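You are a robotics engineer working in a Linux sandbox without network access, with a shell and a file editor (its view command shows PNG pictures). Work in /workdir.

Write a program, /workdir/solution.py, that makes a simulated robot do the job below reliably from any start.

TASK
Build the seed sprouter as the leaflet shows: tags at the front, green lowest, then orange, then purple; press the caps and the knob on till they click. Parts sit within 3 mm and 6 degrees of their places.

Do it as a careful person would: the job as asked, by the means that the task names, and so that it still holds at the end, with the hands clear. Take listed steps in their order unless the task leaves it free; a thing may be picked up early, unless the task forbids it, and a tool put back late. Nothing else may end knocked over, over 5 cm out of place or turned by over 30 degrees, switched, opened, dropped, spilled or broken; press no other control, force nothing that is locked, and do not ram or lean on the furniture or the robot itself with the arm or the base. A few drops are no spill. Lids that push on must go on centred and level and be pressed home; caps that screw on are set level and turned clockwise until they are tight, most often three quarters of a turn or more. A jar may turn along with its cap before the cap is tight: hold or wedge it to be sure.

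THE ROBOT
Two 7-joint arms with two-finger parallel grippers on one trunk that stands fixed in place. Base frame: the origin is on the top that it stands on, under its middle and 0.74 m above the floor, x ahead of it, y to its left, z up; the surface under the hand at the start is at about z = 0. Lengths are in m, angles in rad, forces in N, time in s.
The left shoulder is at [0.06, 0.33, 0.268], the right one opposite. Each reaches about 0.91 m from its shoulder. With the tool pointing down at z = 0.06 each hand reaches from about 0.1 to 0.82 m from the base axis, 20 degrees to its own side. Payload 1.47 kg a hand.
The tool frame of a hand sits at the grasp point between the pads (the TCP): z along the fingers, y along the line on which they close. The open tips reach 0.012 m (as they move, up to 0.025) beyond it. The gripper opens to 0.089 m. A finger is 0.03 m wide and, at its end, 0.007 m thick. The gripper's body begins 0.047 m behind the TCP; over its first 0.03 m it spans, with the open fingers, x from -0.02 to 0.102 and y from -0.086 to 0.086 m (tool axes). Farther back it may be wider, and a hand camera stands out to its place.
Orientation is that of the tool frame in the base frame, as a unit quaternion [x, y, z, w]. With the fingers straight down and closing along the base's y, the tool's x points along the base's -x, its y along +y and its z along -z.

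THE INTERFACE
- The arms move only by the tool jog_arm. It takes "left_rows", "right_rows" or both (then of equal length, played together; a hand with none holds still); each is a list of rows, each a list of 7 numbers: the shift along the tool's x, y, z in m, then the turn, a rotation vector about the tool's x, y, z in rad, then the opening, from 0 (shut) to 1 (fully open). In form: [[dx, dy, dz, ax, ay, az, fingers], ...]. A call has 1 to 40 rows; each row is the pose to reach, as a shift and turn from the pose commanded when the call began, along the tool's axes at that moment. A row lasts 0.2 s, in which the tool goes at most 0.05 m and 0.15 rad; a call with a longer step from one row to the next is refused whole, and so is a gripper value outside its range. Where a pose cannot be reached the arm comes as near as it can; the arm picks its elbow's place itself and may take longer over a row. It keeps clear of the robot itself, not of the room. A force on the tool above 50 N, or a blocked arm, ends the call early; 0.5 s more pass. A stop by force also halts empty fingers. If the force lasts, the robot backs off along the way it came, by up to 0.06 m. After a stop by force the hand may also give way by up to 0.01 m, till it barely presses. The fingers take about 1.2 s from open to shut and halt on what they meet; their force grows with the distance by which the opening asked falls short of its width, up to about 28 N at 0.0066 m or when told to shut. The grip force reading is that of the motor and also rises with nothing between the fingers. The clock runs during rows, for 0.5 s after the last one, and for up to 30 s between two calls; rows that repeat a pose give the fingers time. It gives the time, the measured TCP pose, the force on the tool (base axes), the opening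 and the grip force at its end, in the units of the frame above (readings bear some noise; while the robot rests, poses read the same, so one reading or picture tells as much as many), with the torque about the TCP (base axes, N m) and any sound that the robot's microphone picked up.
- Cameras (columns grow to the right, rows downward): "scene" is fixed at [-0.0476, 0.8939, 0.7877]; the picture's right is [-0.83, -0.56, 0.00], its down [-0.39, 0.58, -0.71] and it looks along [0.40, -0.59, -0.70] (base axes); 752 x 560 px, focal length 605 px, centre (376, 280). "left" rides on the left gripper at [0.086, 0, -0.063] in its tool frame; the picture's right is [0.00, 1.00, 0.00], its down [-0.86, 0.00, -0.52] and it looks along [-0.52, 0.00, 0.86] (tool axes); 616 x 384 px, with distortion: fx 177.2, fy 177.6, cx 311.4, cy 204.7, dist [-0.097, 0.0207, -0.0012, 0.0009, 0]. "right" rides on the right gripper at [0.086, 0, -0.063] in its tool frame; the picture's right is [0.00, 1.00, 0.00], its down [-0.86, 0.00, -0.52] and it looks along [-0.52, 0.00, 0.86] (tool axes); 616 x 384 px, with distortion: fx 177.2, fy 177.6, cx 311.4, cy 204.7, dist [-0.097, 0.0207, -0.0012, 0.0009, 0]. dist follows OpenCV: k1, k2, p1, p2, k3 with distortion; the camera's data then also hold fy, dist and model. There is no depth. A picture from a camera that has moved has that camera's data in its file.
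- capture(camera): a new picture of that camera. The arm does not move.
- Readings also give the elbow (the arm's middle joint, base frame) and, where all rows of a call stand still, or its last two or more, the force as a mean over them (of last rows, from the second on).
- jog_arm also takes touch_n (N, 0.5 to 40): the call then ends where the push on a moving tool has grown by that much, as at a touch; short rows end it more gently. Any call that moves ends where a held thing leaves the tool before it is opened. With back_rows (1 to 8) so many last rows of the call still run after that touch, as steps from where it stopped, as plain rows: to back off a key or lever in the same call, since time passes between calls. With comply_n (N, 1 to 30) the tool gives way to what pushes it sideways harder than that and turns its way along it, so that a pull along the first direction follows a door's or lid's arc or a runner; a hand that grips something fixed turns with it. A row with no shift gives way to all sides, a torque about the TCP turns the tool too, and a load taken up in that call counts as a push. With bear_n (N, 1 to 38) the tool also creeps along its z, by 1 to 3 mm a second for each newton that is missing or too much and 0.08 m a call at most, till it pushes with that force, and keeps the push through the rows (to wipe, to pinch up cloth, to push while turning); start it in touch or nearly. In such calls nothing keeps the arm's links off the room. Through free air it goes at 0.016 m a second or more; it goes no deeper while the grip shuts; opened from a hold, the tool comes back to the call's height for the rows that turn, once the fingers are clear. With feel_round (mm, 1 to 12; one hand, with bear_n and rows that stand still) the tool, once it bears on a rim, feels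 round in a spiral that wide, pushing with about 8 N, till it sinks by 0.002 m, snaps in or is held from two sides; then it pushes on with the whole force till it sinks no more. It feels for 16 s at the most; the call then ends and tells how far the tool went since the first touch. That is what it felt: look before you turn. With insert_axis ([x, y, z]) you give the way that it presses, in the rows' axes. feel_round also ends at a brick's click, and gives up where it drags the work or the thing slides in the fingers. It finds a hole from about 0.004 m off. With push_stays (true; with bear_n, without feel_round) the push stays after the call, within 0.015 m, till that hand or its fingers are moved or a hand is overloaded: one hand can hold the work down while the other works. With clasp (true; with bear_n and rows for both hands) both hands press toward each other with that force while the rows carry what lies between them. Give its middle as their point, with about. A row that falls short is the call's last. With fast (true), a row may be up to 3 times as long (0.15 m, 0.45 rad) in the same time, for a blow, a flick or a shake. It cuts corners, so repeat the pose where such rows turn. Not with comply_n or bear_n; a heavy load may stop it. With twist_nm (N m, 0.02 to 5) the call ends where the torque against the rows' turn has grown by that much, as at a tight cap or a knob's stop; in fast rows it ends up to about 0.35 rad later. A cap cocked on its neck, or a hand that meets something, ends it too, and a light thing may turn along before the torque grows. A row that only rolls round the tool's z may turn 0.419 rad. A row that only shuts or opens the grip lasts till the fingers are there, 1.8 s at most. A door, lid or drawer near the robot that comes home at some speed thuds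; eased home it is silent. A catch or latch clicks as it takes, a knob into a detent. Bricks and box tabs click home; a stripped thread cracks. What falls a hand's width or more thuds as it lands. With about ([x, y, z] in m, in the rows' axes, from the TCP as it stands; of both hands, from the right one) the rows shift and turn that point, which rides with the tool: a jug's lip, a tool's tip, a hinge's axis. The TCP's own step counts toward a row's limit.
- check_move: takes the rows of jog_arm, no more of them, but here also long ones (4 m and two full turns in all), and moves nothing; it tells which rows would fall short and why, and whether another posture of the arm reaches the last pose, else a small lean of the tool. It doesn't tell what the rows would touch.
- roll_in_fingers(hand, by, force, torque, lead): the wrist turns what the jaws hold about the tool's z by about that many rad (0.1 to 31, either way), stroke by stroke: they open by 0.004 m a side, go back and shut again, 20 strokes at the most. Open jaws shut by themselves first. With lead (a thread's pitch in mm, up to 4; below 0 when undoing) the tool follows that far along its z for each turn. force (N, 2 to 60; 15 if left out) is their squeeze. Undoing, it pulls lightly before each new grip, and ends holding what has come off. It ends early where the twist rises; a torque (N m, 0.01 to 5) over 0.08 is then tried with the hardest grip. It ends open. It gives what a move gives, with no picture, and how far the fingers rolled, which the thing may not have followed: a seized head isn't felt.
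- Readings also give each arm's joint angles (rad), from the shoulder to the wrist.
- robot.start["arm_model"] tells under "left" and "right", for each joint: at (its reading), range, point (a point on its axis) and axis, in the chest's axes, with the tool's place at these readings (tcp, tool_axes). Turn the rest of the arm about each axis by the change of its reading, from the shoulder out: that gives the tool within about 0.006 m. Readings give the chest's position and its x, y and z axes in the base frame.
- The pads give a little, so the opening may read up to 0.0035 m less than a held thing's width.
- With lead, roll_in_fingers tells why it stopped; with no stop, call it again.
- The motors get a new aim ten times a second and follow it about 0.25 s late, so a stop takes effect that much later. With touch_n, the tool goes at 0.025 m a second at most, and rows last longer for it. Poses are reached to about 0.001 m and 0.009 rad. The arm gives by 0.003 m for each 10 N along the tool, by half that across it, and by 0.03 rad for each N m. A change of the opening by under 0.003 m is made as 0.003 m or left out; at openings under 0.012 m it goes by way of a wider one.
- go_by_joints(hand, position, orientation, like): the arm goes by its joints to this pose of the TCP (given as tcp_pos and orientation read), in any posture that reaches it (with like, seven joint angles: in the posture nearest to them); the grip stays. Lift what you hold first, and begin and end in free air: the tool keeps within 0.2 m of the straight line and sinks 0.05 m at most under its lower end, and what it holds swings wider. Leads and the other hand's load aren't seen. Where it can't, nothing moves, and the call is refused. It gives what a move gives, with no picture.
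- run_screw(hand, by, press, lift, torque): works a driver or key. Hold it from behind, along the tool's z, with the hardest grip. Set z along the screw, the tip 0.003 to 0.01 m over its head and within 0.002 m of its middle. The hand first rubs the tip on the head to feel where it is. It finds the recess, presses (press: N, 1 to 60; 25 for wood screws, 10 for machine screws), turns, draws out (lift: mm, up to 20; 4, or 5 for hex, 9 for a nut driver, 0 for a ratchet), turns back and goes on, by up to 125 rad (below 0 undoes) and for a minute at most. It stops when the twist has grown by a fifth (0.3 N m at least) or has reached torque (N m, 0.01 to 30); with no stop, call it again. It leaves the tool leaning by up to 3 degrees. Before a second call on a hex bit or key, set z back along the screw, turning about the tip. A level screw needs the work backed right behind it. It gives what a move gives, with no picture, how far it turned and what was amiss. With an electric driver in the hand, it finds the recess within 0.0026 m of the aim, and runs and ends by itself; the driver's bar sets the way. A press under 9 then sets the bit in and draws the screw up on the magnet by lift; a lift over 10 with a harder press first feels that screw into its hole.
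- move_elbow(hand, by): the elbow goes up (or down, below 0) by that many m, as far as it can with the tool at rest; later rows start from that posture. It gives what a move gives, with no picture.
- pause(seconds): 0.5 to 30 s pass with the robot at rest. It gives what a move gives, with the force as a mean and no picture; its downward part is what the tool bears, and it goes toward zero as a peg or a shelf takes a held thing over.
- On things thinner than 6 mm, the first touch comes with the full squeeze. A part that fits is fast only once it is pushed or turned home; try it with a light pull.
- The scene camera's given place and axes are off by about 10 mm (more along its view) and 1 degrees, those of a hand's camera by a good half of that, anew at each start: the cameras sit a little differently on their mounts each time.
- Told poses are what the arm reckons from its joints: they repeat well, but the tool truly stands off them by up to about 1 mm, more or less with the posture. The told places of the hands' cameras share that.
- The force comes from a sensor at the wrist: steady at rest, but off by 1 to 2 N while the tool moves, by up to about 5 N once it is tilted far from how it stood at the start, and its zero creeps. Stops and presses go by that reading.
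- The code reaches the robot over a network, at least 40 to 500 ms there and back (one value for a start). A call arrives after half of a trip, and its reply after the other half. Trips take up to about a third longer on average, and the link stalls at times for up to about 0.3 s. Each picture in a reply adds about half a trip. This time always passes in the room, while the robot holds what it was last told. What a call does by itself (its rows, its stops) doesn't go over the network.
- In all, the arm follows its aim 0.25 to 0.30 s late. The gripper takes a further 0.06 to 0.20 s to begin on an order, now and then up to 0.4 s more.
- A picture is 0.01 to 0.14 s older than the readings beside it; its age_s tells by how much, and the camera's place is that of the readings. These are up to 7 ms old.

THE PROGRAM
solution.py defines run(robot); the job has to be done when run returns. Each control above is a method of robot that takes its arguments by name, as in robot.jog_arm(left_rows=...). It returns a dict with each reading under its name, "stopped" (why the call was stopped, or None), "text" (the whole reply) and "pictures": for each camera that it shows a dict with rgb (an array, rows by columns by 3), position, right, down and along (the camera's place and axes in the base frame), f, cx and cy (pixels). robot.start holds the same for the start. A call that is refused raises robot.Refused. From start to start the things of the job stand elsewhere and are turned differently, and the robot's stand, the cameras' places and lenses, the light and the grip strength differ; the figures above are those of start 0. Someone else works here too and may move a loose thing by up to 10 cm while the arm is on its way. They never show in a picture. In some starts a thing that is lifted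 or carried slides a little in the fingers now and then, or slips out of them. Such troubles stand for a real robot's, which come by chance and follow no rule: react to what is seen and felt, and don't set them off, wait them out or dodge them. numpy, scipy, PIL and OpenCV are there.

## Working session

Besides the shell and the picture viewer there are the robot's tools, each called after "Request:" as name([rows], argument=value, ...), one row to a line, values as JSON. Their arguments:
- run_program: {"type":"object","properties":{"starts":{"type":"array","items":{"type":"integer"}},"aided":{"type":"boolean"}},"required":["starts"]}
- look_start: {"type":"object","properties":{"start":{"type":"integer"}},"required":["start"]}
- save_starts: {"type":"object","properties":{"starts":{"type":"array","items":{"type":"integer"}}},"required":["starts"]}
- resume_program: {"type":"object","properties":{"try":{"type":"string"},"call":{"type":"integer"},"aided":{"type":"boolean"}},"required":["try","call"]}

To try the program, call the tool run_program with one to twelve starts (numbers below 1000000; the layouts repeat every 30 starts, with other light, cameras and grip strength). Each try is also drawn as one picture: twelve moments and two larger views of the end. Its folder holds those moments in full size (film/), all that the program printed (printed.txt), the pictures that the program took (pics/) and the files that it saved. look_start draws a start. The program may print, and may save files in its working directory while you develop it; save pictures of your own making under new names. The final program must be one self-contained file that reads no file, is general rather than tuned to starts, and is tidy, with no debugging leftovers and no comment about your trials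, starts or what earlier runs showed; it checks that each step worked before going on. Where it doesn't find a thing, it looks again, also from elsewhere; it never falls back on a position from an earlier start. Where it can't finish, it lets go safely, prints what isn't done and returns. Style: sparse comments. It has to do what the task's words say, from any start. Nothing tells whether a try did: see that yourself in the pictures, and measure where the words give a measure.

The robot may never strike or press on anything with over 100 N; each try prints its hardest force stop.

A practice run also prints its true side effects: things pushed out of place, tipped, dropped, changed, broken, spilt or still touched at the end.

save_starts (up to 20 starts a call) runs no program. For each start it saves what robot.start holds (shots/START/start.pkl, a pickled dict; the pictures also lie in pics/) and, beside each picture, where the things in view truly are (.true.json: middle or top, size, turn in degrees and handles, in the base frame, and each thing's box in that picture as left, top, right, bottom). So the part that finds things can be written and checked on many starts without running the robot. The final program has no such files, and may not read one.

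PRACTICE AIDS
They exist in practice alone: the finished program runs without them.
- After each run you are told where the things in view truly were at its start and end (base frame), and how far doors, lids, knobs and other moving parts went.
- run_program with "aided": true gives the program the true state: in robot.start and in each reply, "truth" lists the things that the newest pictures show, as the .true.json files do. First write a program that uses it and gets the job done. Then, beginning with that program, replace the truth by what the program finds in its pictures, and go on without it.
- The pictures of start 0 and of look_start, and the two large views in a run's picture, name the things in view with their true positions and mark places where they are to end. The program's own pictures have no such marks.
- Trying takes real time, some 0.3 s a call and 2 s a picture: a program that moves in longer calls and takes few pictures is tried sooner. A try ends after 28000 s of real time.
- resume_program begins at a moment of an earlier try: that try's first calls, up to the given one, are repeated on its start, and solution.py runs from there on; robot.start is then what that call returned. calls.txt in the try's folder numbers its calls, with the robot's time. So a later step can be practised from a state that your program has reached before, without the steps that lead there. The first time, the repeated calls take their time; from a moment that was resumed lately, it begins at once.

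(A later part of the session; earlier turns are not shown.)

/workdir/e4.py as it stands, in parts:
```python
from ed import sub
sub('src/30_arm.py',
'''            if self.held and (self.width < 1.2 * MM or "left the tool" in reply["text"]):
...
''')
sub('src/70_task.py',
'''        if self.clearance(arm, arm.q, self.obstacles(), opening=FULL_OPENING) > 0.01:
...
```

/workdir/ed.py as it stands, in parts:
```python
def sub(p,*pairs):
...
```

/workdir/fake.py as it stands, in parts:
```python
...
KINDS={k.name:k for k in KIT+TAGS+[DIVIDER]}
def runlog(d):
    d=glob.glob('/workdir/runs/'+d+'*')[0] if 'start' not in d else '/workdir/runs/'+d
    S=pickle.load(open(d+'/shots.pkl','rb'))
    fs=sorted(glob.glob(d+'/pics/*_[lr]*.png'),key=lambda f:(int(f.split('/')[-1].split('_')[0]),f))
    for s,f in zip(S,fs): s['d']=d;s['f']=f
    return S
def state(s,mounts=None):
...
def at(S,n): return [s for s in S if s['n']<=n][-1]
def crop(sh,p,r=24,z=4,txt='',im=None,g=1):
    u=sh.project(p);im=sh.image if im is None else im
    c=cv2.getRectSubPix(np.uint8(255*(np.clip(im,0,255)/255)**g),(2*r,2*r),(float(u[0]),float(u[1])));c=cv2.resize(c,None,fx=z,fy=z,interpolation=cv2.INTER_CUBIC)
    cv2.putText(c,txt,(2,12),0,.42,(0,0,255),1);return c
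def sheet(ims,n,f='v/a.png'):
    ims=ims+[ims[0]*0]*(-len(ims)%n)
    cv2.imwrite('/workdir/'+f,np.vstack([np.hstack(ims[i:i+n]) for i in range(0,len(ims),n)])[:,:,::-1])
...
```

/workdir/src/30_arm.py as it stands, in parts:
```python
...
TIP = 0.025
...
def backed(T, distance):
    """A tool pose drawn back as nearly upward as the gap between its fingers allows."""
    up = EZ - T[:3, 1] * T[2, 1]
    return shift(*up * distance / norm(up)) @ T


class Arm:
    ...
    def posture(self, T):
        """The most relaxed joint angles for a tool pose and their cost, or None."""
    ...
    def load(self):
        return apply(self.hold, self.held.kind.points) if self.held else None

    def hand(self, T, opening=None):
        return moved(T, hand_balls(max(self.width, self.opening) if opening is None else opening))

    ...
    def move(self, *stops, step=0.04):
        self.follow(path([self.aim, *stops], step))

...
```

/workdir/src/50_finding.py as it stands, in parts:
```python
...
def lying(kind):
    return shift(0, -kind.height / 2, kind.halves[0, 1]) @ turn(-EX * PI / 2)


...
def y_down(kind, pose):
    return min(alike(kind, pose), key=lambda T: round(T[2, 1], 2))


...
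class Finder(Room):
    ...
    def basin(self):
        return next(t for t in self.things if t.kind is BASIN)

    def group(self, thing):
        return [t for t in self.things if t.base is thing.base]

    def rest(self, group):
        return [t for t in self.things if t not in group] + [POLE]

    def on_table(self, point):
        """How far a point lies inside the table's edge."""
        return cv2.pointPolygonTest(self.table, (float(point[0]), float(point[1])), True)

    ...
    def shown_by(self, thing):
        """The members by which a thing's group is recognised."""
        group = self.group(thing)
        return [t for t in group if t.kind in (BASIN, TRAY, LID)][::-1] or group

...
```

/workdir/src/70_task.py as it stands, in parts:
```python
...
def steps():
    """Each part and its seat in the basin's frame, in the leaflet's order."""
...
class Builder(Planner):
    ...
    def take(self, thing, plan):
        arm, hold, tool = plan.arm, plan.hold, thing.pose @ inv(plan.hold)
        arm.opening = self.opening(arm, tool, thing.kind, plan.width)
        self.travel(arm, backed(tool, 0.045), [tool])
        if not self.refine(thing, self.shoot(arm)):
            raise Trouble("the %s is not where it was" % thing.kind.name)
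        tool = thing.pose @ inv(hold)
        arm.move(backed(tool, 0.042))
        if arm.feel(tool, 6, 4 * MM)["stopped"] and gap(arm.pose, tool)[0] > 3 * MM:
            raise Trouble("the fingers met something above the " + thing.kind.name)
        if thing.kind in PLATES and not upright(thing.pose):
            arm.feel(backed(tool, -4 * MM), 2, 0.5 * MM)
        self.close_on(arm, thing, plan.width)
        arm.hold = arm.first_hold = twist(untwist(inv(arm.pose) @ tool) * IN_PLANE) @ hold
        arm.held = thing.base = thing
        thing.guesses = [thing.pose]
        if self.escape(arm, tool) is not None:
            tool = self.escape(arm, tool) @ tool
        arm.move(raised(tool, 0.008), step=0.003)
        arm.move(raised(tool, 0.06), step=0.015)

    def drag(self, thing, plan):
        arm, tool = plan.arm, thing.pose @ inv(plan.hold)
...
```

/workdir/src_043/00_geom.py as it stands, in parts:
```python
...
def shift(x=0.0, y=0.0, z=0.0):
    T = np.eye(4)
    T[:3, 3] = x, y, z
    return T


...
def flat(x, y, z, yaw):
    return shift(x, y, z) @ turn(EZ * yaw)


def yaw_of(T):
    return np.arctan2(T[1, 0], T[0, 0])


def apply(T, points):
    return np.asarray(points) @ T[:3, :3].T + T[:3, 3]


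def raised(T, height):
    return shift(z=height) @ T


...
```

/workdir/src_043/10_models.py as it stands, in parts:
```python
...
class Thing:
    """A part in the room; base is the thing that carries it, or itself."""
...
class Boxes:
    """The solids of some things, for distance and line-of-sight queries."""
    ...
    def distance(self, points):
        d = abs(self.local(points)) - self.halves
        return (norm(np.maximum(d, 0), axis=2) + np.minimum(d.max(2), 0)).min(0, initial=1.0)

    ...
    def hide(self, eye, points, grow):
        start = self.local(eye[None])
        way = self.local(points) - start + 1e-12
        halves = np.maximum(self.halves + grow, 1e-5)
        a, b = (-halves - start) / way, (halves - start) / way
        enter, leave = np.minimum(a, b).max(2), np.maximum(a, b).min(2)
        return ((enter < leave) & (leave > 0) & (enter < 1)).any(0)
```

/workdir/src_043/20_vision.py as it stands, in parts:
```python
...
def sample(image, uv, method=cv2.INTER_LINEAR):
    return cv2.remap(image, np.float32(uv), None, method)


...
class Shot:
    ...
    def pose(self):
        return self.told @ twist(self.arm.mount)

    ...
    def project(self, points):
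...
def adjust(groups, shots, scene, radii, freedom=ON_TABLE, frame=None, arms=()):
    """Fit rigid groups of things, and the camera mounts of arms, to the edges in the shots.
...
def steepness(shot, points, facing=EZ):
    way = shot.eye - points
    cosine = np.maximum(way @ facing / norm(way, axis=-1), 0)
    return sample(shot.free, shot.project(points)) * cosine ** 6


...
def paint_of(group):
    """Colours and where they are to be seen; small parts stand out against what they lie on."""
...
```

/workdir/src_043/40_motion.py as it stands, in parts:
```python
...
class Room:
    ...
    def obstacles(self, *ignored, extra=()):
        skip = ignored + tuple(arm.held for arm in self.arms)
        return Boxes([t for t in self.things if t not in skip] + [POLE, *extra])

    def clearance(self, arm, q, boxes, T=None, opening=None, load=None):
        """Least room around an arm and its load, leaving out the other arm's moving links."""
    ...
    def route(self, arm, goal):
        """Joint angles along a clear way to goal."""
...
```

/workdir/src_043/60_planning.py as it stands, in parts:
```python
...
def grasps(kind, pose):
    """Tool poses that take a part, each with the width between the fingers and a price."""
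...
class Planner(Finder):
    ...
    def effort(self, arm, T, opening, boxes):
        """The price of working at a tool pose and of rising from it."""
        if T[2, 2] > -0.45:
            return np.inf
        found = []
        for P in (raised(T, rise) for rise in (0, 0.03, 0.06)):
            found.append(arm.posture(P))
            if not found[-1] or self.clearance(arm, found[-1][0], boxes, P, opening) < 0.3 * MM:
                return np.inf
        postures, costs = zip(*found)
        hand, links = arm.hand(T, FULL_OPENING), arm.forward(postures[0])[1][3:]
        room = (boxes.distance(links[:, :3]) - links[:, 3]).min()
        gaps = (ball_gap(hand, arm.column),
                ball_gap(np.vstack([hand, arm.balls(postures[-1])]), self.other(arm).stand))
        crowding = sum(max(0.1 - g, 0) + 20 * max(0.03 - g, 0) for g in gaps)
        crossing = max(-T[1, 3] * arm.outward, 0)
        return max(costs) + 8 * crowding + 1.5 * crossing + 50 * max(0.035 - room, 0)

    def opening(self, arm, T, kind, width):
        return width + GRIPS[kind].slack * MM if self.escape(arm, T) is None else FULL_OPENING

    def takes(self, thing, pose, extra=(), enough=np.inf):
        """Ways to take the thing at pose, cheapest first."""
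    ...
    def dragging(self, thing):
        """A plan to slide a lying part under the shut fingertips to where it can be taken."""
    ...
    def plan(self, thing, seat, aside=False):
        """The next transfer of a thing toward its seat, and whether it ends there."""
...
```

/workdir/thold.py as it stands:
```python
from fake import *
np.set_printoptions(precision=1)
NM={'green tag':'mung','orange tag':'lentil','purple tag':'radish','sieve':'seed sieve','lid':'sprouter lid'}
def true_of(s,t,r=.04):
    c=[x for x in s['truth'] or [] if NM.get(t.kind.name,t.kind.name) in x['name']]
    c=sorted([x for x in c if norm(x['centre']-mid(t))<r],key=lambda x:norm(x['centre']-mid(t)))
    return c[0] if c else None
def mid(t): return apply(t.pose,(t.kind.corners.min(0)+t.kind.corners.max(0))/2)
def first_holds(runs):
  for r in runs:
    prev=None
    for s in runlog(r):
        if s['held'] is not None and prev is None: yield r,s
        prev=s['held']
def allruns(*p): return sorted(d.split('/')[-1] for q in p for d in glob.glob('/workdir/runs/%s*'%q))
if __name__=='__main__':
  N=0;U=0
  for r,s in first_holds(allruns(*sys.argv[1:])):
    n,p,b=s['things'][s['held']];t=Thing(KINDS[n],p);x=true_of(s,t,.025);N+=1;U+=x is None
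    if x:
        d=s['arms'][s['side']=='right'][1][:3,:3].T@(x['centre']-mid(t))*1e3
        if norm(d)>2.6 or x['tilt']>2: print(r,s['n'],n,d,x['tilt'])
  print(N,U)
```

Request:
resume_program(try="048_start179", call=83)

```text
start 179: the program ran to its end; ended at 236 s after 0 calls; force stops 0; side effects: spr basin is still touched; picture: runs/050_start179/film.png
truly, at the start (base frame, m): sprouter basin middle [0.5, -0.06, 0.023], turned 180.0 degrees; sprouting tray middle [0.641, 0.132, 0.021], turned -165.0 degrees; seed sieve middle [0.369, 0.191, 0.014], turned 55.0 degrees; sieve divider middle [0.169, -0.064, 0.017], turned 173.0 degrees; mung tag middle [0.246, -0.153, 0.019], turned 173.0 degrees; sprouting tray middle [0.711, -0.07, 0.021], turned -154.0 degrees; seed sieve middle [0.171, -0.245, 0.014], turned 86.0 degrees; sieve divider middle [0.165, -0.103, 0.017], turned 173.0 degrees; lentil tag middle [0.256, -0.074, 0.019], turned 173.0 degrees; seed sieve middle [0.182, 0.047, 0.014], turned -157.0 degrees; sieve divider middle [0.16, -0.143, 0.017], turned 173.0 degrees; radish tag middle [0.251, -0.114, 0.019], turned 173.0 degrees; sprouting tray middle [0.83, 0.153, 0.021], turned 92.0 degrees; sprouter lid middle [0.872, -0.161, 0.013], turned 1.0 degrees; siphon cap middle [0.355, 0.011, 0.008], turned -107.0 degrees; siphon cap middle [0.443, -0.168, 0.008], turned -164.0 degrees
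truly, at the end (base frame, m): sprouter basin middle [0.456, -0.034, 0.023], turned -178.0 degrees; sprouting tray middle [0.641, 0.132, 0.021], turned -165.0 degrees; seed sieve middle [0.369, 0.191, 0.014], turned 55.0 degrees; sieve divider middle [0.169, -0.064, 0.017], turned 173.0 degrees; mung tag middle [0.246, -0.153, 0.019], turned 173.0 degrees; sprouting tray middle [0.711, -0.07, 0.021], turned -154.0 degrees; seed sieve middle [0.171, -0.245, 0.014], turned 86.0 degrees; sieve divider middle [0.165, -0.103, 0.017], turned 173.0 degrees; lentil tag middle [0.256, -0.074, 0.019], turned 173.0 degrees; seed sieve middle [0.182, 0.047, 0.014], turned -157.0 degrees; sieve divider middle [0.16, -0.143, 0.017], turned 173.0 degrees; radish tag middle [0.251, -0.114, 0.019], turned 173.0 degrees; sprouting tray middle [0.83, 0.153, 0.021], turned 92.0 degrees; sprouter lid middle [0.872, -0.161, 0.013], turned 1.0 degrees; siphon cap middle [0.355, 0.011, 0.008], turned -107.0 degrees; siphon cap middle [0.347, -0.074, 0.007], turned -176.0 degrees
stopped None
clock 235.8
left_tcp_pos [0.364, 0.0295, 0.0596]
left_orientation [0.779, 0.587, -0.166, 0.143]
left_wrist_force [2.4, -3.8, 15.9]
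left_ft_torque [0.08, -0.6, -0.2]
left_gripper_width 0.0899
left_grip_force 1.7
left_joint angles [0.339, 0.127, 0.347, 2.506, 0.873, 0.463, 1.19]
left_elbow [0.1351, 0.2849, 0.5522]
right_tcp_pos [0.4392, -0.3297, 0.3398]
right_orientation [-0.541, 0.841, 0.0, 0.001]
right_wrist_force [-0.5, -0.1, 0.3]
right_ft_torque [0.01, -0.09, 0.01]
right_gripper_width 0.0329
right_grip_force 0.1
right_joint angles [0.241, -0.346, -0.199, 2.059, -0.066, 1.419, 2.063]
right_elbow [0.013, -0.352, 0.5609]
left joints allow a turn about the tool's z of [5.76, -1.92]
chest position [-0.0, -0.0, 0.268]
chest axes [[1.0, 0.0, 0.0002], [0.0, 1.0, 0.0], [-0.0002, 0.0, 1.0]]
clock: 235.8
left_tcp_pos: [0.364, 0.0295, 0.0596]
left_orientation: [0.779, 0.587, -0.166, 0.143]
left_wrist_force: [2.4, -3.8, 15.9]
left_ft_torque: [0.08, -0.6, -0.2]
left_gripper_width: 0.0899
left_grip_force: 1.7
left_joint angles: [0.339, 0.127, 0.347, 2.506, 0.873, 0.463, 1.19]
left_elbow: [0.1351, 0.2849, 0.5522]
right_tcp_pos: [0.4392, -0.3297, 0.3398]
right_orientation: [-0.541, 0.841, 0.0, 0.001]
right_wrist_force: [-0.5, -0.1, 0.3]
right_ft_torque: [0.01, -0.09, 0.01]
right_gripper_width: 0.0329
right_grip_force: 0.1
right_joint angles: [0.241, -0.346, -0.199, 2.059, -0.066, 1.419, 2.063]
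right_elbow: [0.013, -0.352, 0.5609]
left joints allow a turn about the tool's z of: [5.76, -1.92]
chest position: [-0.0, -0.0, 0.268]
chest axes: [[1.0, 0.0, 0.0002], [0.0, 1.0, 0.0], [-0.0002, 0.0, 1.0]]
```

```bash
cd /workdir && cat > tmoved.py <<'E'
from thold import *
np.set_printoptions(precision=3)
for r in allruns(*sys.argv[1:]):
    try: S=pickle.load(open('runs/%s/shots.pkl'%r,'rb'))
    except Exception: continue
    if not S[-1].get('truth'): continue
    out={}
    for s in S:
        if s.get('table') is None or not s['truth']: continue
        for i,(n,p,b) in enumerate(s['things']):
            if n not in('basin','tray','sieve','lid','knob','cap') or (b=='basin' and n!='basin') or i==s['held']: continue
            t=Thing(KINDS[n],p)
            c=[x for x in s['truth'] if NM.get(n,n) in x['name']]
            if len(c)<KIT.count(KINDS[n]): continue
            d=min(norm((x['centre']-mid(t))[:2]) for x in c)
            if d>0.02: out.setdefault((n,tuple((mid(t)[:2]*50).round()*2)),[]).append(s['n'])
    print(r,[(k[0],v[0],v[-1]) for k,v in out.items() if v[-1]-v[0]>30])
E
python3 tmoved.py 03 04 2>&1 | grep -v '\[\]' | cut -c1-200; python3 tmoved.py 03 04 | wc -l
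```

```text
037_start135 [('tray', 100, 363)]
037_start139 [('cap', 202, 360)]
037_start141 [('sieve', 369, 772)]
043_start163 [('tray', 78, 353)]
043_start170 [('basin', 96, 187)]
048_start179 [('basin', 45, 145)]
048_start183 [('tray', 81, 436)]
64
```

```bash
cd /workdir && ./build.sh && cat src/20_vision.py; for r in runs/04[3-8]*; do echo -n "$(basename $r):$(ls $r/pics 2>/dev/null | wc -l) "; done
```

```text
ON_TABLE = np.array([0.02, 0.02, 1e-6, 1e-6, 1e-6, 0.2])
EDGE_ON = np.array([2e-5, 0.02, 1e-6, 1e-6, 1e-6, 0.2])
AT_REST = np.array([0.02, 0.02, 1e-6, 1e-6, 1e-6, 0.003])
ANY_WAY = np.array([0.02, 0.02, 0.02, 0.2, 0.2, 0.2])
UNSEEN = 0.35
WOOD = np.array([0, -0.39, -0.87])
MOUNT_ERROR = np.array([0.006, 0.006, 0.008, 0.012, 0.012, 0.012])


def ramp(x, zero, one):
    return np.clip((x - zero) / (one - zero), 0, 1)


def white_balance(rgb):
    """Gains that take out a camera's colour cast, judged by the wood in its picture."""
    logs = np.log(np.float32(rgb) + 8).reshape(-1, 3)
    red, green, blue = logs.T
    wood = logs[(red > 4.3) & (abs(red - green - 0.5) < 0.38) & (green - blue > 0.25)]
    cast = np.median(np.vstack([wood - wood[:, :1], WOOD]), 0) - WOOD
    return np.exp(0.85 * (cast.max() - cast))


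def colour_maps(image):
    red, green, blue = np.log(image + 8).transpose(2, 0, 1)
    g, b, tint = green - red, blue - red, green - blue
    wood = ramp(g, -0.12, -0.22) * ramp(g, -0.75, -0.6) * ramp(tint, 0.1, 0.22)
    light = image.max(2) / np.median(np.append(image[..., 0][wood > 0.9], 170))
    plain = ramp(g, -0.22, -0.12) * ramp(g, 0.2, 0.1) * ramp(b, -0.55, -0.38)
    orange = ramp(tint, 0.4, 0.6) * ramp(image @ ORANGE / np.exp(0.35 * red), 11, 14.5)
    maps = {"wood": wood,
            "pale": ramp(g, -0.25, -0.15) * ramp(g, 0.25, 0.15) * ramp(light, 0.35, 0.65),
            "white": plain * ramp(light, 0.85, 1.1),
            "green": ramp(g, -0.15, 0.02) * ramp(tint, 0.3, 0.45),
            "teal": ramp(g, -0.02, 0.08) * ramp(tint, 0.6, 0.45) * ramp(light, 1.05, 0.85),
            "red": ramp(g, -0.7, -0.9) * ramp(b, -0.75, -1.0),
            "purple": ramp(g, -0.3, -0.45) * ramp(tint, 0.1, -0.15),
            "orange": cv2.morphologyEx(orange, cv2.MORPH_CLOSE, np.ones((7, 7)))}
    return {name: np.float32(values) for name, values in maps.items()}


def sample(image, uv, method=cv2.INTER_LINEAR):
    return cv2.remap(image, np.float32(uv), None, method)


def lever(frame, points, gradient):
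    """How a measure with this gradient changes when the points move by a twist in frame."""
    g = gradient @ frame[:3, :3]
    return np.c_[g, np.cross(apply(inv(frame), points), g)]


class Shot:
    """A hand camera's picture; free marks the pixels that the robot does not cover."""

    def __init__(self, picture, arm, links):
        self.arm = arm
        self.told = np.eye(4)
        self.told[:3] = np.transpose([picture[k] for k in ("right", "down", "along", "position")])
        self.lens = np.array([[picture["f"], 0, picture["cx"] - 0.5],
                              [0, picture["fy"], picture["cy"] - 0.5], [0, 0, 1]])
        self.dist = np.array(picture["dist"])
        balanced = np.minimum(picture["rgb"] * arm.gains, 255)
        self.image = cv2.GaussianBlur(np.float32(balanced), (0, 0), 0.6)
        self.colours = colour_maps(self.image)
        self.free = self.uncovered(arm.hand(arm.pose)[:-2], links)

    def uncovered(self, hand, links):
        rows, columns = self.image.shape[:2]
        uv = np.dstack(np.meshgrid(np.arange(0.5, columns, 2), np.arange(0.5, rows, 2)))
        rays = cv2.undistortPoints(uv.reshape(-1, 1, 2), self.lens, self.dist)[:, 0]
        rays = np.c_[rays, np.ones(len(rays))]
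        rays /= norm(rays, axis=1, keepdims=True)

        def covered(balls, grow):
            centres = apply(inv(self.pose), balls[:, :3])
            along = np.maximum(rays @ centres.T, 0)
            inside = along ** 2 - (centres ** 2).sum(1) + (balls[:, 3] + grow) ** 2
            entry = np.where(inside > 0, along - np.sqrt(abs(inside)), 9).min(1)
            hit = (entry < 9) & (apply(self.pose, rays * entry[:, None])[:, 2] > 0)
            hit = hit.reshape(uv.shape[:2])
            return cv2.resize(np.uint8(hit), (columns, rows), interpolation=cv2.INTER_NEAREST)

        fingers = cv2.dilate(covered(hand, 0.012) & (self.image.max(2) < 40), np.ones((5, 5)))
        free = np.float32((fingers | covered(hand, 0.002) | covered(links, -0.005)) == 0)
        free[:3] = free[-45:] = free[:, :3] = free[:, -3:] = 0
        return free

    @property
    def pose(self):
        return self.told @ twist(self.arm.mount)

    @property
    def eye(self):
        return self.pose[:3, 3]

    def project(self, points):
        q = apply(inv(self.pose), points)
        x, y = (np.clip(q[..., k] / np.maximum(q[..., 2], 1e-6), -5, 5) for k in (0, 1))
        k1, k2, p1, p2, k3 = self.dist
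        r = x * x + y * y
        scale = 1 + r * (k1 + r * (k2 + r * k3)) + 2 * (p1 * y + p2 * x)
        bent = np.stack([x * scale + p2 * r, y * scale + p1 * r], -1)
        return bent @ self.lens[:2, :2] + self.lens[:2, 2]

    def outline(self, corners):
        """Points along the silhouette of a convex body, and its direction at each."""
        q = apply(inv(self.pose), corners)
        if q[:, 2].min() < 0.01:
            return np.zeros((2, 0, 3))
        a = corners[cv2.convexHull(np.float32(q[:, :2] / q[:, 2:]), returnPoints=False)[:, 0]]
        b = np.roll(a, -1, axis=0)
        lengths = np.minimum(norm(self.project(b) - self.project(a), axis=1), 160) + 1e-9
        along = np.arange(1.5, lengths.sum(), 3)
        side = np.searchsorted(lengths.cumsum(), along)
        rest = (lengths.cumsum()[side] - along) / lengths[side]
        return b[side] - (b - a)[side] * rest[:, None], (b - a)[side]

    def edges(self, thing, own, others, radius):
        """The thing's edge points in view: gradient and offset (px) to the picture's edges."""
        eye = self.eye
        close = radius <= 3 and norm(thing.middle - eye) < 0.25
        pieces = []
        for figures, depth in ((thing.kind.bodies, 2), (thing.kind.marks * int(close), 1)):
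            for corners, contrast in figures:
                points, ways = self.outline(apply(thing.pose, corners))
                keep = ~own.hide(eye, eye + (points - eye) * depth, -0.6 * MM)
                pieces.append(np.c_[points, ways, np.tile(contrast, (len(points), 1))][keep])
        pieces = np.vstack(pieces + [np.zeros((0, 9))])
        if len(pieces):
            free = sample(self.free, self.project(pieces[None, :, :3]))[0] > 0.99
            pieces = pieces[free & ~others.hide(eye, pieces[:, :3], MM)]
        if not len(pieces):
            return None
        points, ways, contrast = np.hsplit(pieces, 3)
        uv = self.project(points)
        outward = (self.project(points + 1e-3 * ways) - uv)[:, ::-1] * [1, -1]
        outward /= norm(outward, axis=1, keepdims=True) + 1e-12
        steps = np.arange(-radius - 1, radius + 1.01, 0.25)
        across = uv[:, None] + steps[:, None] * outward[:, None]
        profile = sample(self.image, across, cv2.INTER_CUBIC)
        rise = np.einsum("nsc,nc->ns", profile[:, :-4] - profile[:, 4:], contrast)
        before, at, after, steps = rise[:, :-2], rise[:, 1:-1], rise[:, 2:], steps[3:-3]
        peak = (at >= np.maximum(before, after)) & (at > 6)
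        merit = peak * at * np.exp(-0.5 * (steps / radius) ** 2)
        best = np.arange(len(points)), merit.argmax(1)
        bend = np.minimum(before - 2 * at + after, -1e-6)[best]
        offset = steps[best[1]] + 0.125 * (before - after)[best] / bend
        gradient = np.transpose([((self.project(points + 1e-5 * e) - uv) * outward).sum(1) / 1e-5
                                 for e in np.eye(3)])
        return points, gradient, np.where(merit[best] > 0, offset, 1e3)


def move_group(group, T):
    for thing in group:
        thing.pose = T @ thing.pose


def adjust(groups, shots, scene, radii, freedom=ON_TABLE, frame=None, arms=()):
    """Fit rigid groups of things, and the camera mounts of arms, to the edges in the shots.

    Returns the share of each group's visible outline that lies on an edge.
    """
    sigma = np.concatenate([freedom] * len(groups) + [MOUNT_ERROR] * len(arms))
    total = np.concatenate([np.zeros(6 * len(groups))] + [arm.mount for arm in arms])
    for radius in radii:
        frames = [shift(*g[0].middle) if frame is None else frame for g in groups]
        rows = [np.zeros((0, len(sigma) + 2))]
        for k, thing in [(k, thing) for k, group in enumerate(groups) for thing in group]:
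            others = Boxes([t for t in {*scene, *groups[k]} if t is not thing])
            own = Boxes([t for t in groups[k] if len(t.kind.bodies + t.kind.marks) > 1])
            for shot in shots:
                found = shot.edges(thing, own, others, radius)
                if not found:
                    continue
                points, gradient, offset = found
                block = np.zeros((len(points), len(sigma) // 6, 6))
                block[:, k] = lever(frames[k], points, gradient)
                if shot.arm in arms:
                    mount = len(groups) + arms.index(shot.arm)
                    block[:, mount] = -lever(shot.pose, points, gradient)
                rows.append(np.c_[block.reshape(len(points), -1), offset, np.full(len(points), k)])
        rows = np.vstack(rows)
        J, offset, owner = rows[:, :-2], rows[:, -2], rows[:, -1]
        step = np.zeros(len(sigma))
        for scale in radius * np.array([0.8, 0.5, 0.35, 0.25, 0.25]):
            weight = (offset < 100) / (1 + ((J @ step - offset) / scale) ** 2)
            step = np.linalg.solve(J.T * weight @ J + np.diag(sigma ** -2.0),
                                   J.T @ (weight * offset) - total / sigma ** 2)
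        total += step
        for group, F, v in zip(groups, frames, step.reshape(-1, 6)):
            move_group(group, F @ twist(v) @ inv(F))
        for arm, v in zip(arms, step.reshape(-1, 6)[len(groups):]):
            arm.mount = arm.mount + v
    agrees = abs(J @ step - offset) < 1.0
    return [agrees[owner == k].sum() / ((owner == k).sum() + 2) for k in range(len(groups))]


def blend(shots, weights, colour, points):
    maps = [1 - s.colours[colour[4:]] if colour.startswith("not ") else s.colours[colour]
            for s in shots]
    values = [sample(m, shot.project(points)) for m, shot in zip(maps, shots)]
    return (np.einsum("s...,s...", weights, values) + 1e-3 * UNSEEN) / (np.sum(weights, 0) + 1e-3)


def steepness(shot, points, facing=EZ):
    way = shot.eye - points
    cosine = np.maximum(way @ facing / norm(way, axis=-1), 0)
    return sample(shot.free, shot.project(points)) * cosine ** 6


def coverage(shots, boxes, colour, points, facing=EZ):
    """How much of these points is seen in that colour."""
    weights = [steepness(s, points[None], facing) * ~boxes.hide(s.eye, points, -0.6 * MM)
               for s in shots]
    return blend(shots, weights, colour, points[None]).mean()


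def paint_of(group):
    """Colours and where they are to be seen; small parts stand out against what they lie on."""
    first = group[0]
    # From afar, the orange tag cannot be told from the rack's wood.
    group = [t for t in group if t.kind is not TAGS[1]] if first.kind is RACK else [first]
    paint = [(colour, apply(t.pose, points)) for t in group for colour, points in t.kind.paint]
    if len(paint) == 1 and first.kind is not RACK:
        colour, points = paint[0]
        around = first.middle + dots(range(-60, 61, 3), range(-60, 61, 3), [0])
        around = around[abs(Boxes(group).distance(around) - 5 * MM) < 3 * MM]
        paint += [(colour, 2 * first.middle - points),
                  ("not " + colour if first.fallen else "wood", around)]
    return [(colour, np.vstack([p for c, p in paint if c == colour])) for colour in dict(paint)]


class Chart:
    """Shots laid over the table and the supports on it and blended, steep views counting most."""

    def __init__(self, shots, boxes, middle, reach, cell, supports=()):
        self.shots, self.cell, self.layers = shots, cell, {}
        xs, ys = (np.arange(m - r, m + r, cell) for m, r in zip(middle, reach))
        self.grid = np.stack(np.meshgrid(xs, ys, [0.0], indexing="ij"), -1)[:, :, 0]
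        self.grid[..., 2] = Boxes(supports).floor(self.grid.reshape(-1, 3)).reshape(len(xs), -1)
        coarse = self.grid[2::4, 2::4] + 0.01 * EZ
        self.open = [cv2.resize(np.float32(~boxes.hide(s.eye, coarse.reshape(-1, 3), 0))
                                .reshape(coarse.shape[:2]), (len(ys), len(xs))) for s in shots]

    def layer(self, colour, z):
        if (colour, z) not in self.layers:
            points = self.grid + z * EZ
            weights = [steepness(s, points) * seen for s, seen in zip(self.shots, self.open)]
            self.layers[colour, z] = np.float32(blend(self.shots, weights, colour, points))
        return self.layers[colour, z]

    def match(self, colour, points):
        n = int(abs(points[:, :2]).max() / self.cell) + 1
        cells, levels = np.int32(np.round(points[:, :2] / self.cell)) + n, points[:, 2].round(2)
        score = 0
        for level in np.unique(levels):
            kernel = np.zeros((2 * n + 1, 2 * n + 1), np.float32)
            np.add.at(kernel, tuple(cells[levels == level].T), 1 / len(points))
            layer = self.layer(colour, points[levels == level, 2].mean().round(3))
            score = score + cv2.filter2D(layer, -1, kernel, borderType=cv2.BORDER_CONSTANT)
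        return score

    def peaks(self, group, count):
        """The level moves that bring a group onto the places which look most like it."""
        home, paint = shift(*-group[0].middle[:2]), paint_of(group)
        step, span = {CAP: (30, 180), KNOB: (45, 180), RACK: (4, 360), LEAFLET: (4, 360),
                      **dict.fromkeys(PLATES, (6, 180))}.get(group[0].kind, (6, 90))
        turns = [turn(EZ * yaw * DEG) @ home for yaw in wrap(np.arange(0, span, step), span)]
        scores = np.prod([[self.match(c, apply(T, p)) for T in turns] for c, p in paint], 0)
        best, found = scores.max(0), []
        for _ in range(count):
            i, j = np.unravel_index(best.argmax(), best.shape)
            if best[i, j] > 0.05:
                found.append(shift(*self.grid[i, j]) @ turns[scores[:, i, j].argmax()])
            best[norm(self.grid - self.grid[i, j], axis=2) < max(group[0].kind.radius, 0.018)] = 0
        return found
043_start156:200 043_start163:246 043_start165:234 043_start168:208 043_start169:200 043_start170:250 043_start171:220 043_start172:234 043_start173:200 043_start174:284 043_start175:214 043_start176:222 044_start175:20 045_start175:24 046_start170:20 047_start170:12 048_start170:226 048_start175:218 048_start177:244 048_start178:230 048_start179:254 048_start180:218 048_start181:254 048_start182:192 048_start183:270 048_start184:226 048_start185:238 048_start186:216 
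```

```bash
cd /workdir && cat > tneigh.py <<'E'
from thold import *
from multiprocessing import Pool
def one(r):
    S=runlog(r);out=[]
    for s in S:
        if s.get('table') is None or not s['truth'] or s['n']<30: continue
        W,sh=state(s)
        for t in W.things:
            n=t.kind.name
            if t.base is not t or t.kind is LEAFLET or t is sh.arm.held or norm((t.middle-sh.eye)[:2])>0.25: continue
            c=[x for x in s['truth'] if NM.get(n,n) in x['name']]
            d=min([norm((x['centre']-mid(t))[:2]) for x in c]+[9])
            if d>0.003 and len(c)<KIT.count(t.kind): d=-1
            g=W.group(t);shown=W.shown_by(t);scene=W.rest(g)
            trial=[Thing(x.kind,x.pose) for x in shown]
            col,pts=paint_of(trial)[0]
            w=(steepness(sh,pts[None])[0]>0.02)*~Boxes(scene).hide(sh.eye,pts,0)
            cov=(sample(sh.colours[col],sh.project(pts[None]))[0]*w).sum()/(w.sum()+1e-9)
            wood=(sample(sh.colours['wood'],sh.project(pts[None]))[0]*w).sum()/(w.sum()+1e-9)
            sup=adjust([trial],[sh],scene,(5,3,2))[0]
            out.append((r,s['n'],n,len(g),d,w.mean(),cov,wood,sup,s['held'] is not None))
    return out
if __name__=='__main__':
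    cv2.setNumThreads(1)
    R=sum(Pool(2).map(one,allruns('043','048'),1),[])
    pickle.dump(R,open('neigh.pkl','wb'))
E
time OMP_NUM_THREADS=1 OPENBLAS_NUM_THREADS=1 python3 tneigh.py
```

```text
real	4m33.985s
user	7m26.670s
sys	1m30.629s
```

```bash
cd /workdir && cat > tneigh2.py <<'E'
import pickle,numpy as np
np.set_printoptions(precision=2,suppress=True,linewidth=170)
R=pickle.load(open('neigh.pkl','rb'))
for n,st in (('basin',0),('basin',1),('tray',0),('sieve',0),('lid',0),('knob',0),('cap',0)):
    X=[r for r in R if r[2]==n and (r[3]>1)==st and r[5]>0.4 and not r[9]]
    for nm,Y in (('in place',[r for r in X if 0<=r[4]<=.004]),('moved',[r for r in X if r[4]>.02])):
        if Y:
            A=np.array([r[6:9] for r in Y])
            print(n,st,nm,len(Y),'cov',np.percentile(A[:,0],[0,1,5,50,95,100]),'wood',np.percentile(A[:,1],[0,5,50,95,99,100]),'sup',np.percentile(A[:,2],[0,1,5,50,95,100]))
for r in R:
    if r[4]>.02 and r[2] in('basin','tray','sieve','lid') and r[0][4:] in('start179','start170','start163','start183') and r[1]<112 and r[5]>.1: print(r[:3],np.array(r[4:]))
E
python3 tneigh2.py | head -70
```

```text
basin 0 in place 283 cov [0.34 0.41 0.55 0.83 0.98 1.  ] wood [0.   0.   0.   0.01 0.08 0.14] sup [0.   0.   0.66 0.91 0.98 0.99]
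basin 0 moved 24 cov [0.14 0.15 0.18 0.43 0.69 0.87] wood [0.13 0.16 0.42 0.63 0.64 0.65] sup [0.   0.   0.   0.02 0.29 0.34]
basin 1 in place 262 cov [0.8  0.82 0.87 0.97 1.   1.  ] wood [0.   0.   0.   0.02 0.07 0.09] sup [0.15 0.66 0.72 0.91 0.97 0.99]
tray 0 in place 583 cov [0.88 0.93 0.95 0.99 1.   1.  ] wood [0.   0.   0.   0.04 0.07 0.1 ] sup [0.   0.57 0.78 0.96 0.99 0.99]
tray 0 moved 34 cov [0.14 0.18 0.24 0.32 0.53 0.66] wood [0.34 0.46 0.67 0.76 0.83 0.86] sup [0.   0.   0.   0.04 0.11 0.22]
sieve 0 in place 959 cov [0.32 0.54 0.72 0.97 1.   1.  ] wood [0.   0.   0.   0.02 0.05 0.09] sup [0.   0.33 0.5  0.96 0.99 0.99]
sieve 0 moved 5 cov [0.33 0.33 0.35 0.46 0.52 0.53] wood [0.47 0.47 0.48 0.49 0.5  0.5 ] sup [0.05 0.05 0.08 0.22 0.24 0.24]
lid 0 in place 172 cov [0.27 0.39 0.76 1.   1.   1.  ] wood [0.   0.   0.   0.   0.18 0.18] sup [0.19 0.21 0.87 0.98 0.99 1.  ]
knob 0 in place 3 cov [0.39 0.4  0.4  0.46 0.95 1.  ] wood [0.   0.01 0.14 0.32 0.33 0.33] sup [0.78 0.78 0.78 0.79 0.9  0.91]
cap 0 in place 916 cov [0.27 0.48 0.68 0.97 1.   1.  ] wood [0.   0.   0.   0.07 0.21 0.33] sup [0.18 0.27 0.45 0.88 0.94 0.97]
cap 0 moved 15 cov [0. 0. 0. 0. 0. 0.] wood [1. 1. 1. 1. 1. 1.] sup [0. 0. 0. 0. 0. 0.]
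('043_start163', 78, 'tray') [0.08 0.43 0.14 0.86 0.08 0.  ]
('043_start163', 80, 'tray') [0.1  0.95 0.27 0.72 0.04 0.  ]
('043_start163', 82, 'tray') [0.1  0.81 0.31 0.68 0.   0.  ]
('043_start170', 96, 'basin') [0.05 0.54 0.69 0.15 0.1  0.  ]
('043_start170', 103, 'basin') [0.05 0.15 0.78 0.   0.   0.  ]
('043_start170', 105, 'basin') [0.05 0.51 0.87 0.13 0.25 0.  ]
('048_start179', 45, 'basin') [0.05 0.84 0.34 0.63 0.   0.  ]
('048_start179', 47, 'basin') [0.05 0.47 0.65 0.24 0.01 0.  ]
('048_start179', 49, 'basin') [0.05 0.79 0.56 0.43 0.01 0.  ]
('048_start179', 63, 'basin') [0.05 1.   0.14 0.58 0.01 0.  ]
('048_start179', 65, 'basin') [0.05 0.99 0.43 0.49 0.02 0.  ]
('048_start179', 67, 'basin') [0.05 0.66 0.24 0.43 0.06 0.  ]
('048_start179', 69, 'basin') [0.05 0.35 0.78 0.17 0.08 0.  ]
('048_start179', 74, 'basin') [0.05 0.86 0.47 0.4  0.01 0.  ]
('048_start179', 77, 'basin') [0.05 0.79 0.3  0.65 0.   0.  ]
('048_start179', 86, 'basin') [0.05 1.   0.34 0.57 0.15 0.  ]
('048_start179', 90, 'basin') [0.05 0.99 0.5  0.41 0.14 0.  ]
('048_start179', 92, 'basin') [0.05 0.61 0.29 0.3  0.01 0.  ]
('048_start179', 94, 'basin') [0.05 0.32 0.53 0.44 0.   0.  ]
('048_start179', 96, 'basin') [0.05 0.63 0.55 0.31 0.02 0.  ]
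('048_start179', 98, 'basin') [0.05 1.   0.44 0.42 0.02 0.  ]
('048_start183', 81, 'tray') [0.07 0.4  0.96 0.04 0.04 0.  ]
('048_start183', 95, 'tray') [0.07 0.37 0.17 0.83 0.   0.  ]
('048_start183', 97, 'tray') [0.07 0.87 0.48 0.52 0.03 0.  ]
('048_start183', 106, 'tray') [0.07 1.   0.34 0.67 0.07 0.  ]
('048_start183', 108, 'tray') [0.07 0.81 0.56 0.43 0.01 0.  ]
```

```bash
cd /workdir && cat > t177.py <<'E'
from thold import *
from collections import Counter
np.set_printoptions(precision=3)
S=runlog('048_start177');s=at(S,141)
W,sh=state(s)
for t in W.things: print(t.kind.name,t.middle,round(yaw_of(t.pose),2))
print(W.table[:,0].tolist())
cap=min(W.things,key=lambda t:norm(t.middle-[.086,.023,0]))
print(cap.pose,W.on_table(cap.middle))
boxes=W.obstacles(cap);C=Counter()
for (T,w,p),arm in product(grasps(CAP,cap.pose),W.arms):
    op=W.opening(arm,T,CAP,w);hand=arm.hand(T,op)
    room=(boxes.distance(hand[:,:3])-hand[:,3]).min()
    if room<=.004: C['room']+=1;continue
    f=arm.posture(T)
    if not f: C['posture']+=1;continue
    c=W.clearance(arm,f[0],boxes,T,op)
    C['clear',c>.0003]+=1
    print(arm.side,T[:3,2],T[:3,0],round(w,3),round(room,4),round(c,4),round(f[1],2),W.effort(arm,T,op,boxes))
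print(C)
print(len(W.takes(cap,cap.pose)),W.dragging(cap).cost)
ims=[]
for n in (118,125,127,129,131):
    W2,sh=state(at(S,n));ims.append(crop(sh,cap.middle,110,2,str(n)))
sheet(ims,3)
E
python3 t177.py | cut -c1-400 | tail -60
```

```text
left [-0.512 -0.599 -0.616] [-0.4   -0.468  0.788] 0.015 0.0127 0.0025 2.39 inf
right [-0.512 -0.599 -0.616] [-0.4   -0.468  0.788] 0.015 0.0127 0.0025 0.91 inf
left [-0.512 -0.599 -0.616] [ 0.4    0.468 -0.788] 0.015 0.0127 -0.0168 0.53 inf
right [-0.512 -0.599 -0.616] [ 0.4    0.468 -0.788] 0.015 0.0127 -0.0168 0.02 inf
left [-0.373 -0.436 -0.819] [-0.532 -0.622  0.574] 0.015 0.0091 0.0028 1.59 inf
right [-0.373 -0.436 -0.819] [-0.532 -0.622  0.574] 0.015 0.0091 0.0028 0.81 inf
left [-0.373 -0.436 -0.819] [ 0.532  0.622 -0.574] 0.015 0.0068 0.0028 0.61 inf
right [-0.373 -0.436 -0.819] [ 0.532  0.622 -0.574] 0.015 0.0068 0.0028 0.01 inf
left [-0.435 -0.508 -0.743] [-0.483 -0.565  0.669] 0.015 0.0139 0.0027 1.65 inf
right [-0.435 -0.508 -0.743] [-0.483 -0.565  0.669] 0.015 0.0139 0.0027 0.87 inf
left [-0.435 -0.508 -0.743] [ 0.483  0.565 -0.669] 0.015 0.0079 0.0027 0.61 inf
right [-0.435 -0.508 -0.743] [ 0.483  0.565 -0.669] 0.015 0.0079 0.0027 0.02 inf
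left [-0.599  0.512 -0.616] [-0.468  0.4    0.788] 0.024 0.0072 0.0025 0.9 inf
right [-0.599  0.512 -0.616] [-0.468  0.4    0.788] 0.024 0.0072 0.0025 1.66 inf
left [-0.512 -0.599 -0.616] [-0.4   -0.468  0.788] 0.015 0.0145 0.0025 2.22 inf
right [-0.512 -0.599 -0.616] [-0.4   -0.468  0.788] 0.015 0.0145 0.0025 0.92 inf
left [-0.512 -0.599 -0.616] [ 0.4    0.468 -0.788] 0.015 0.0097 -0.0168 0.56 inf
right [-0.512 -0.599 -0.616] [ 0.4    0.468 -0.788] 0.015 0.0097 -0.0168 0.02 inf
left [-0.373 -0.436 -0.819] [-0.532 -0.622  0.574] 0.015 0.0068 0.0028 0.84 inf
right [-0.373 -0.436 -0.819] [-0.532 -0.622  0.574] 0.015 0.0068 0.0028 0.79 inf
left [-0.373 -0.436 -0.819] [ 0.532  0.622 -0.574] 0.015 0.0091 0.0028 0.48 inf
right [-0.373 -0.436 -0.819] [ 0.532  0.622 -0.574] 0.015 0.0091 0.0028 0.01 inf
left [-0.435 -0.508 -0.743] [-0.483 -0.565  0.669] 0.015 0.0079 0.0027 1.23 inf
right [-0.435 -0.508 -0.743] [-0.483 -0.565  0.669] 0.015 0.0079 0.0027 0.85 inf
left [-0.435 -0.508 -0.743] [ 0.483  0.565 -0.669] 0.015 0.0139 0.0027 0.64 inf
right [-0.435 -0.508 -0.743] [ 0.483  0.565 -0.669] 0.015 0.0139 0.0027 0.01 inf
left [-0.599  0.512 -0.616] [-0.468  0.4    0.788] 0.024 0.0108 0.0025 0.92 inf
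right [-0.599  0.512 -0.616] [-0.468  0.4    0.788] 0.024 0.0108 0.0025 1.13 inf
left [-0.512 -0.599 -0.616] [-0.4   -0.468  0.788] 0.015 0.0097 0.0025 2.14 inf
right [-0.512 -0.599 -0.616] [-0.4   -0.468  0.788] 0.015 0.0097 0.0025 0.9 inf
left [-0.512 -0.599 -0.616] [ 0.4    0.468 -0.788] 0.015 0.0145 -0.0168 1.03 inf
right [-0.512 -0.599 -0.616] [ 0.4    0.468 -0.788] 0.015 0.0145 -0.0168 0.02 inf
left [-0.294 -0.493 -0.819] [-0.419 -0.704  0.574] 0.016 0.0075 0.0028 0.94 inf
right [-0.294 -0.493 -0.819] [-0.419 -0.704  0.574] 0.016 0.0075 0.0028 0.97 inf
left [-0.294 -0.493 -0.819] [ 0.419  0.704 -0.574] 0.016 0.0075 0.0028 0.7 inf
right [-0.294 -0.493 -0.819] [ 0.419  0.704 -0.574] 0.016 0.0075 0.0028 0.01 inf
left [-0.575  0.343 -0.743] [-0.638  0.381  0.669] 0.025 0.0096 0.0027 0.74 inf
right [-0.575  0.343 -0.743] [-0.638  0.381  0.669] 0.025 0.0096 0.0027 0.63 inf
right [-0.343 -0.575 -0.743] [-0.381 -0.638  0.669] 0.016 0.0103 0.0027 1.02 inf
right [-0.343 -0.575 -0.743] [ 0.381  0.638 -0.669] 0.016 0.0103 0.0027 0.01 inf
left [-0.677  0.404 -0.616] [-0.529  0.315  0.788] 0.025 0.01 0.0025 0.83 inf
right [-0.677  0.404 -0.616] [-0.529  0.315  0.788] 0.025 0.01 0.0025 0.92 inf
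left [-0.404 -0.677 -0.616] [-0.315 -0.529  0.788] 0.016 0.0117 0.0025 4.77 inf
right [-0.404 -0.677 -0.616] [-0.315 -0.529  0.788] 0.016 0.0117 0.0025 1.06 inf
left [-0.404 -0.677 -0.616] [ 0.315  0.529 -0.788] 0.016 0.0117 -0.0168 2.19 inf
right [-0.404 -0.677 -0.616] [ 0.315  0.529 -0.788] 0.016 0.0117 -0.0168 0.01 inf
left [-0.441 -0.367 -0.819] [-0.63  -0.523  0.574] 0.016 0.0099 0.0028 0.65 inf
right [-0.441 -0.367 -0.819] [-0.63  -0.523  0.574] 0.016 0.0099 0.0028 0.66 inf
left [-0.441 -0.367 -0.819] [ 0.63   0.523 -0.574] 0.016 0.0098 0.0028 0.34 inf
right [-0.441 -0.367 -0.819] [ 0.63   0.523 -0.574] 0.016 0.0098 0.0028 0.02 inf
left [-0.515 -0.428 -0.743] [-0.572 -0.475  0.669] 0.016 0.0112 0.0027 0.79 inf
right [-0.515 -0.428 -0.743] [-0.572 -0.475  0.669] 0.016 0.0112 0.0027 0.73 inf
left [-0.515 -0.428 -0.743] [ 0.572  0.475 -0.669] 0.016 0.0063 0.0027 1.17 inf
right [-0.515 -0.428 -0.743] [ 0.572  0.475 -0.669] 0.016 0.0063 0.0027 0.02 inf
left [-0.606 -0.504 -0.616] [-0.474 -0.393  0.788] 0.016 0.0133 0.0025 1.36 inf
right [-0.606 -0.504 -0.616] [-0.474 -0.393  0.788] 0.016 0.0133 0.0025 0.8 inf
left [-0.606 -0.504 -0.616] [ 0.474  0.393 -0.788] 0.016 0.0065 -0.0168 0.54 inf
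right [-0.606 -0.504 -0.616] [ 0.474  0.393 -0.788] 0.016 0.0065 -0.0168 0.03 inf
Counter({'room': 370, ('clear', np.True_): 60, ('clear', np.False_): 10, 'posture': 2})
0 inf
```

```bash
cd /workdir && cp -r src src_048 && cat > e5.py <<'E'
from ed import sub
sub('src/30_arm.py','''    """A tool pose drawn back as nearly upward as the gap between its fingers allows."""
    up = EZ - T[:3, 1] * T[2, 1]
''','''    """A tool pose drawn back as nearly upward as its finger gap and the pole's clamp allow."""
    under_clamp = (abs(apply(T, TIP * EZ)) < (0.1, 0.06, 0.1)).all()
    up = -T[:3, 2] if under_clamp else EZ - T[:3, 1] * T[2, 1]
''')
sub('src/60_planning.py','for P in (raised(T, rise) for rise in (0, 0.03, 0.06)):','for P in (backed(T, rise) for rise in (0, 0.03, 0.06)):')
sub('src/70_task.py','''        arm.move(raised(tool, 0.06), step=0.015)

    def drag''','''        arm.move(backed(tool, 0.06), step=0.015)

    def drag''')
E
python3 e5.py && python3 t177.py | tail -2; cat > t177b.py <<'E'
from thold import *
S=runlog('048_start177');s=at(S,141)
W,sh=state(s);W.note=lambda *a:0
cap=min(W.things,key=lambda t:norm(t.middle-[.086,.023,0]))
seat=W.basin.pose@dict(steps())[CAP]
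rng=np.random.default_rng(0)
for x,y in [(86,23),(66,0),(68,30),(75,-20),(70,55),(40,68),(0,70),(100,0),(110,10),(62,62)]:
    row=[]
    for att in [flat(0,0,0,a)@lying(CAP) for a in (0,.8,1.57,2.4,3.14)]+[np.eye(4)]:
        cap.pose=y_down(CAP,shift(x*MM,y*MM)@att)
        try:
            p,last=W.plan(cap,seat);row.append('%s%.1f'%('' if p.width else 'drag',p.cost))
            try: W.route(p.arm,backed(cap.pose@inv(p.hold),.045))
            except Blocked: row[-1]+='!'
        except Blocked: row.append('--')
    print(x,y,row,flush=True)
E
time python3 t177b.py
```

```text
Counter({'room': 370, ('clear', np.True_): 60, ('clear', np.False_): 10, 'posture': 2})
45 2.5668748387527627
86 23 ['3.4', '4.2', '2.5', '3.4', '3.2', '2.2']
66 0 ['--', '--', '--', '--', '--', '--']
68 30 ['5.0', 'drag6.1', '5.1', 'drag6.2', '5.3', '--']
75 -20 ['3.7', '5.8', '2.8', 'drag3.1', '3.4', '3.5']
70 55 ['4.5', '4.7', '4.7', '4.9', '4.8', '3.5']
40 68 ['drag5.0', 'drag3.8', 'drag5.0', 'drag3.9', 'drag5.0', '--']
0 70 ['--', 'drag6.3', '--', 'drag6.2!', '--', '--']
100 0 ['drag1.4', '2.7', 'drag1.4', '3.3', 'drag1.4', '1.6']
110 10 ['drag0.7', '3.5', 'drag0.7', '2.7', 'drag1.4', '2.2']
62 62 ['drag3.8', '5.4', 'drag3.9', '5.3', 'drag3.8', '4.1']
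real	3m45.036s
user	3m44.930s
sys	0m0.108s
```

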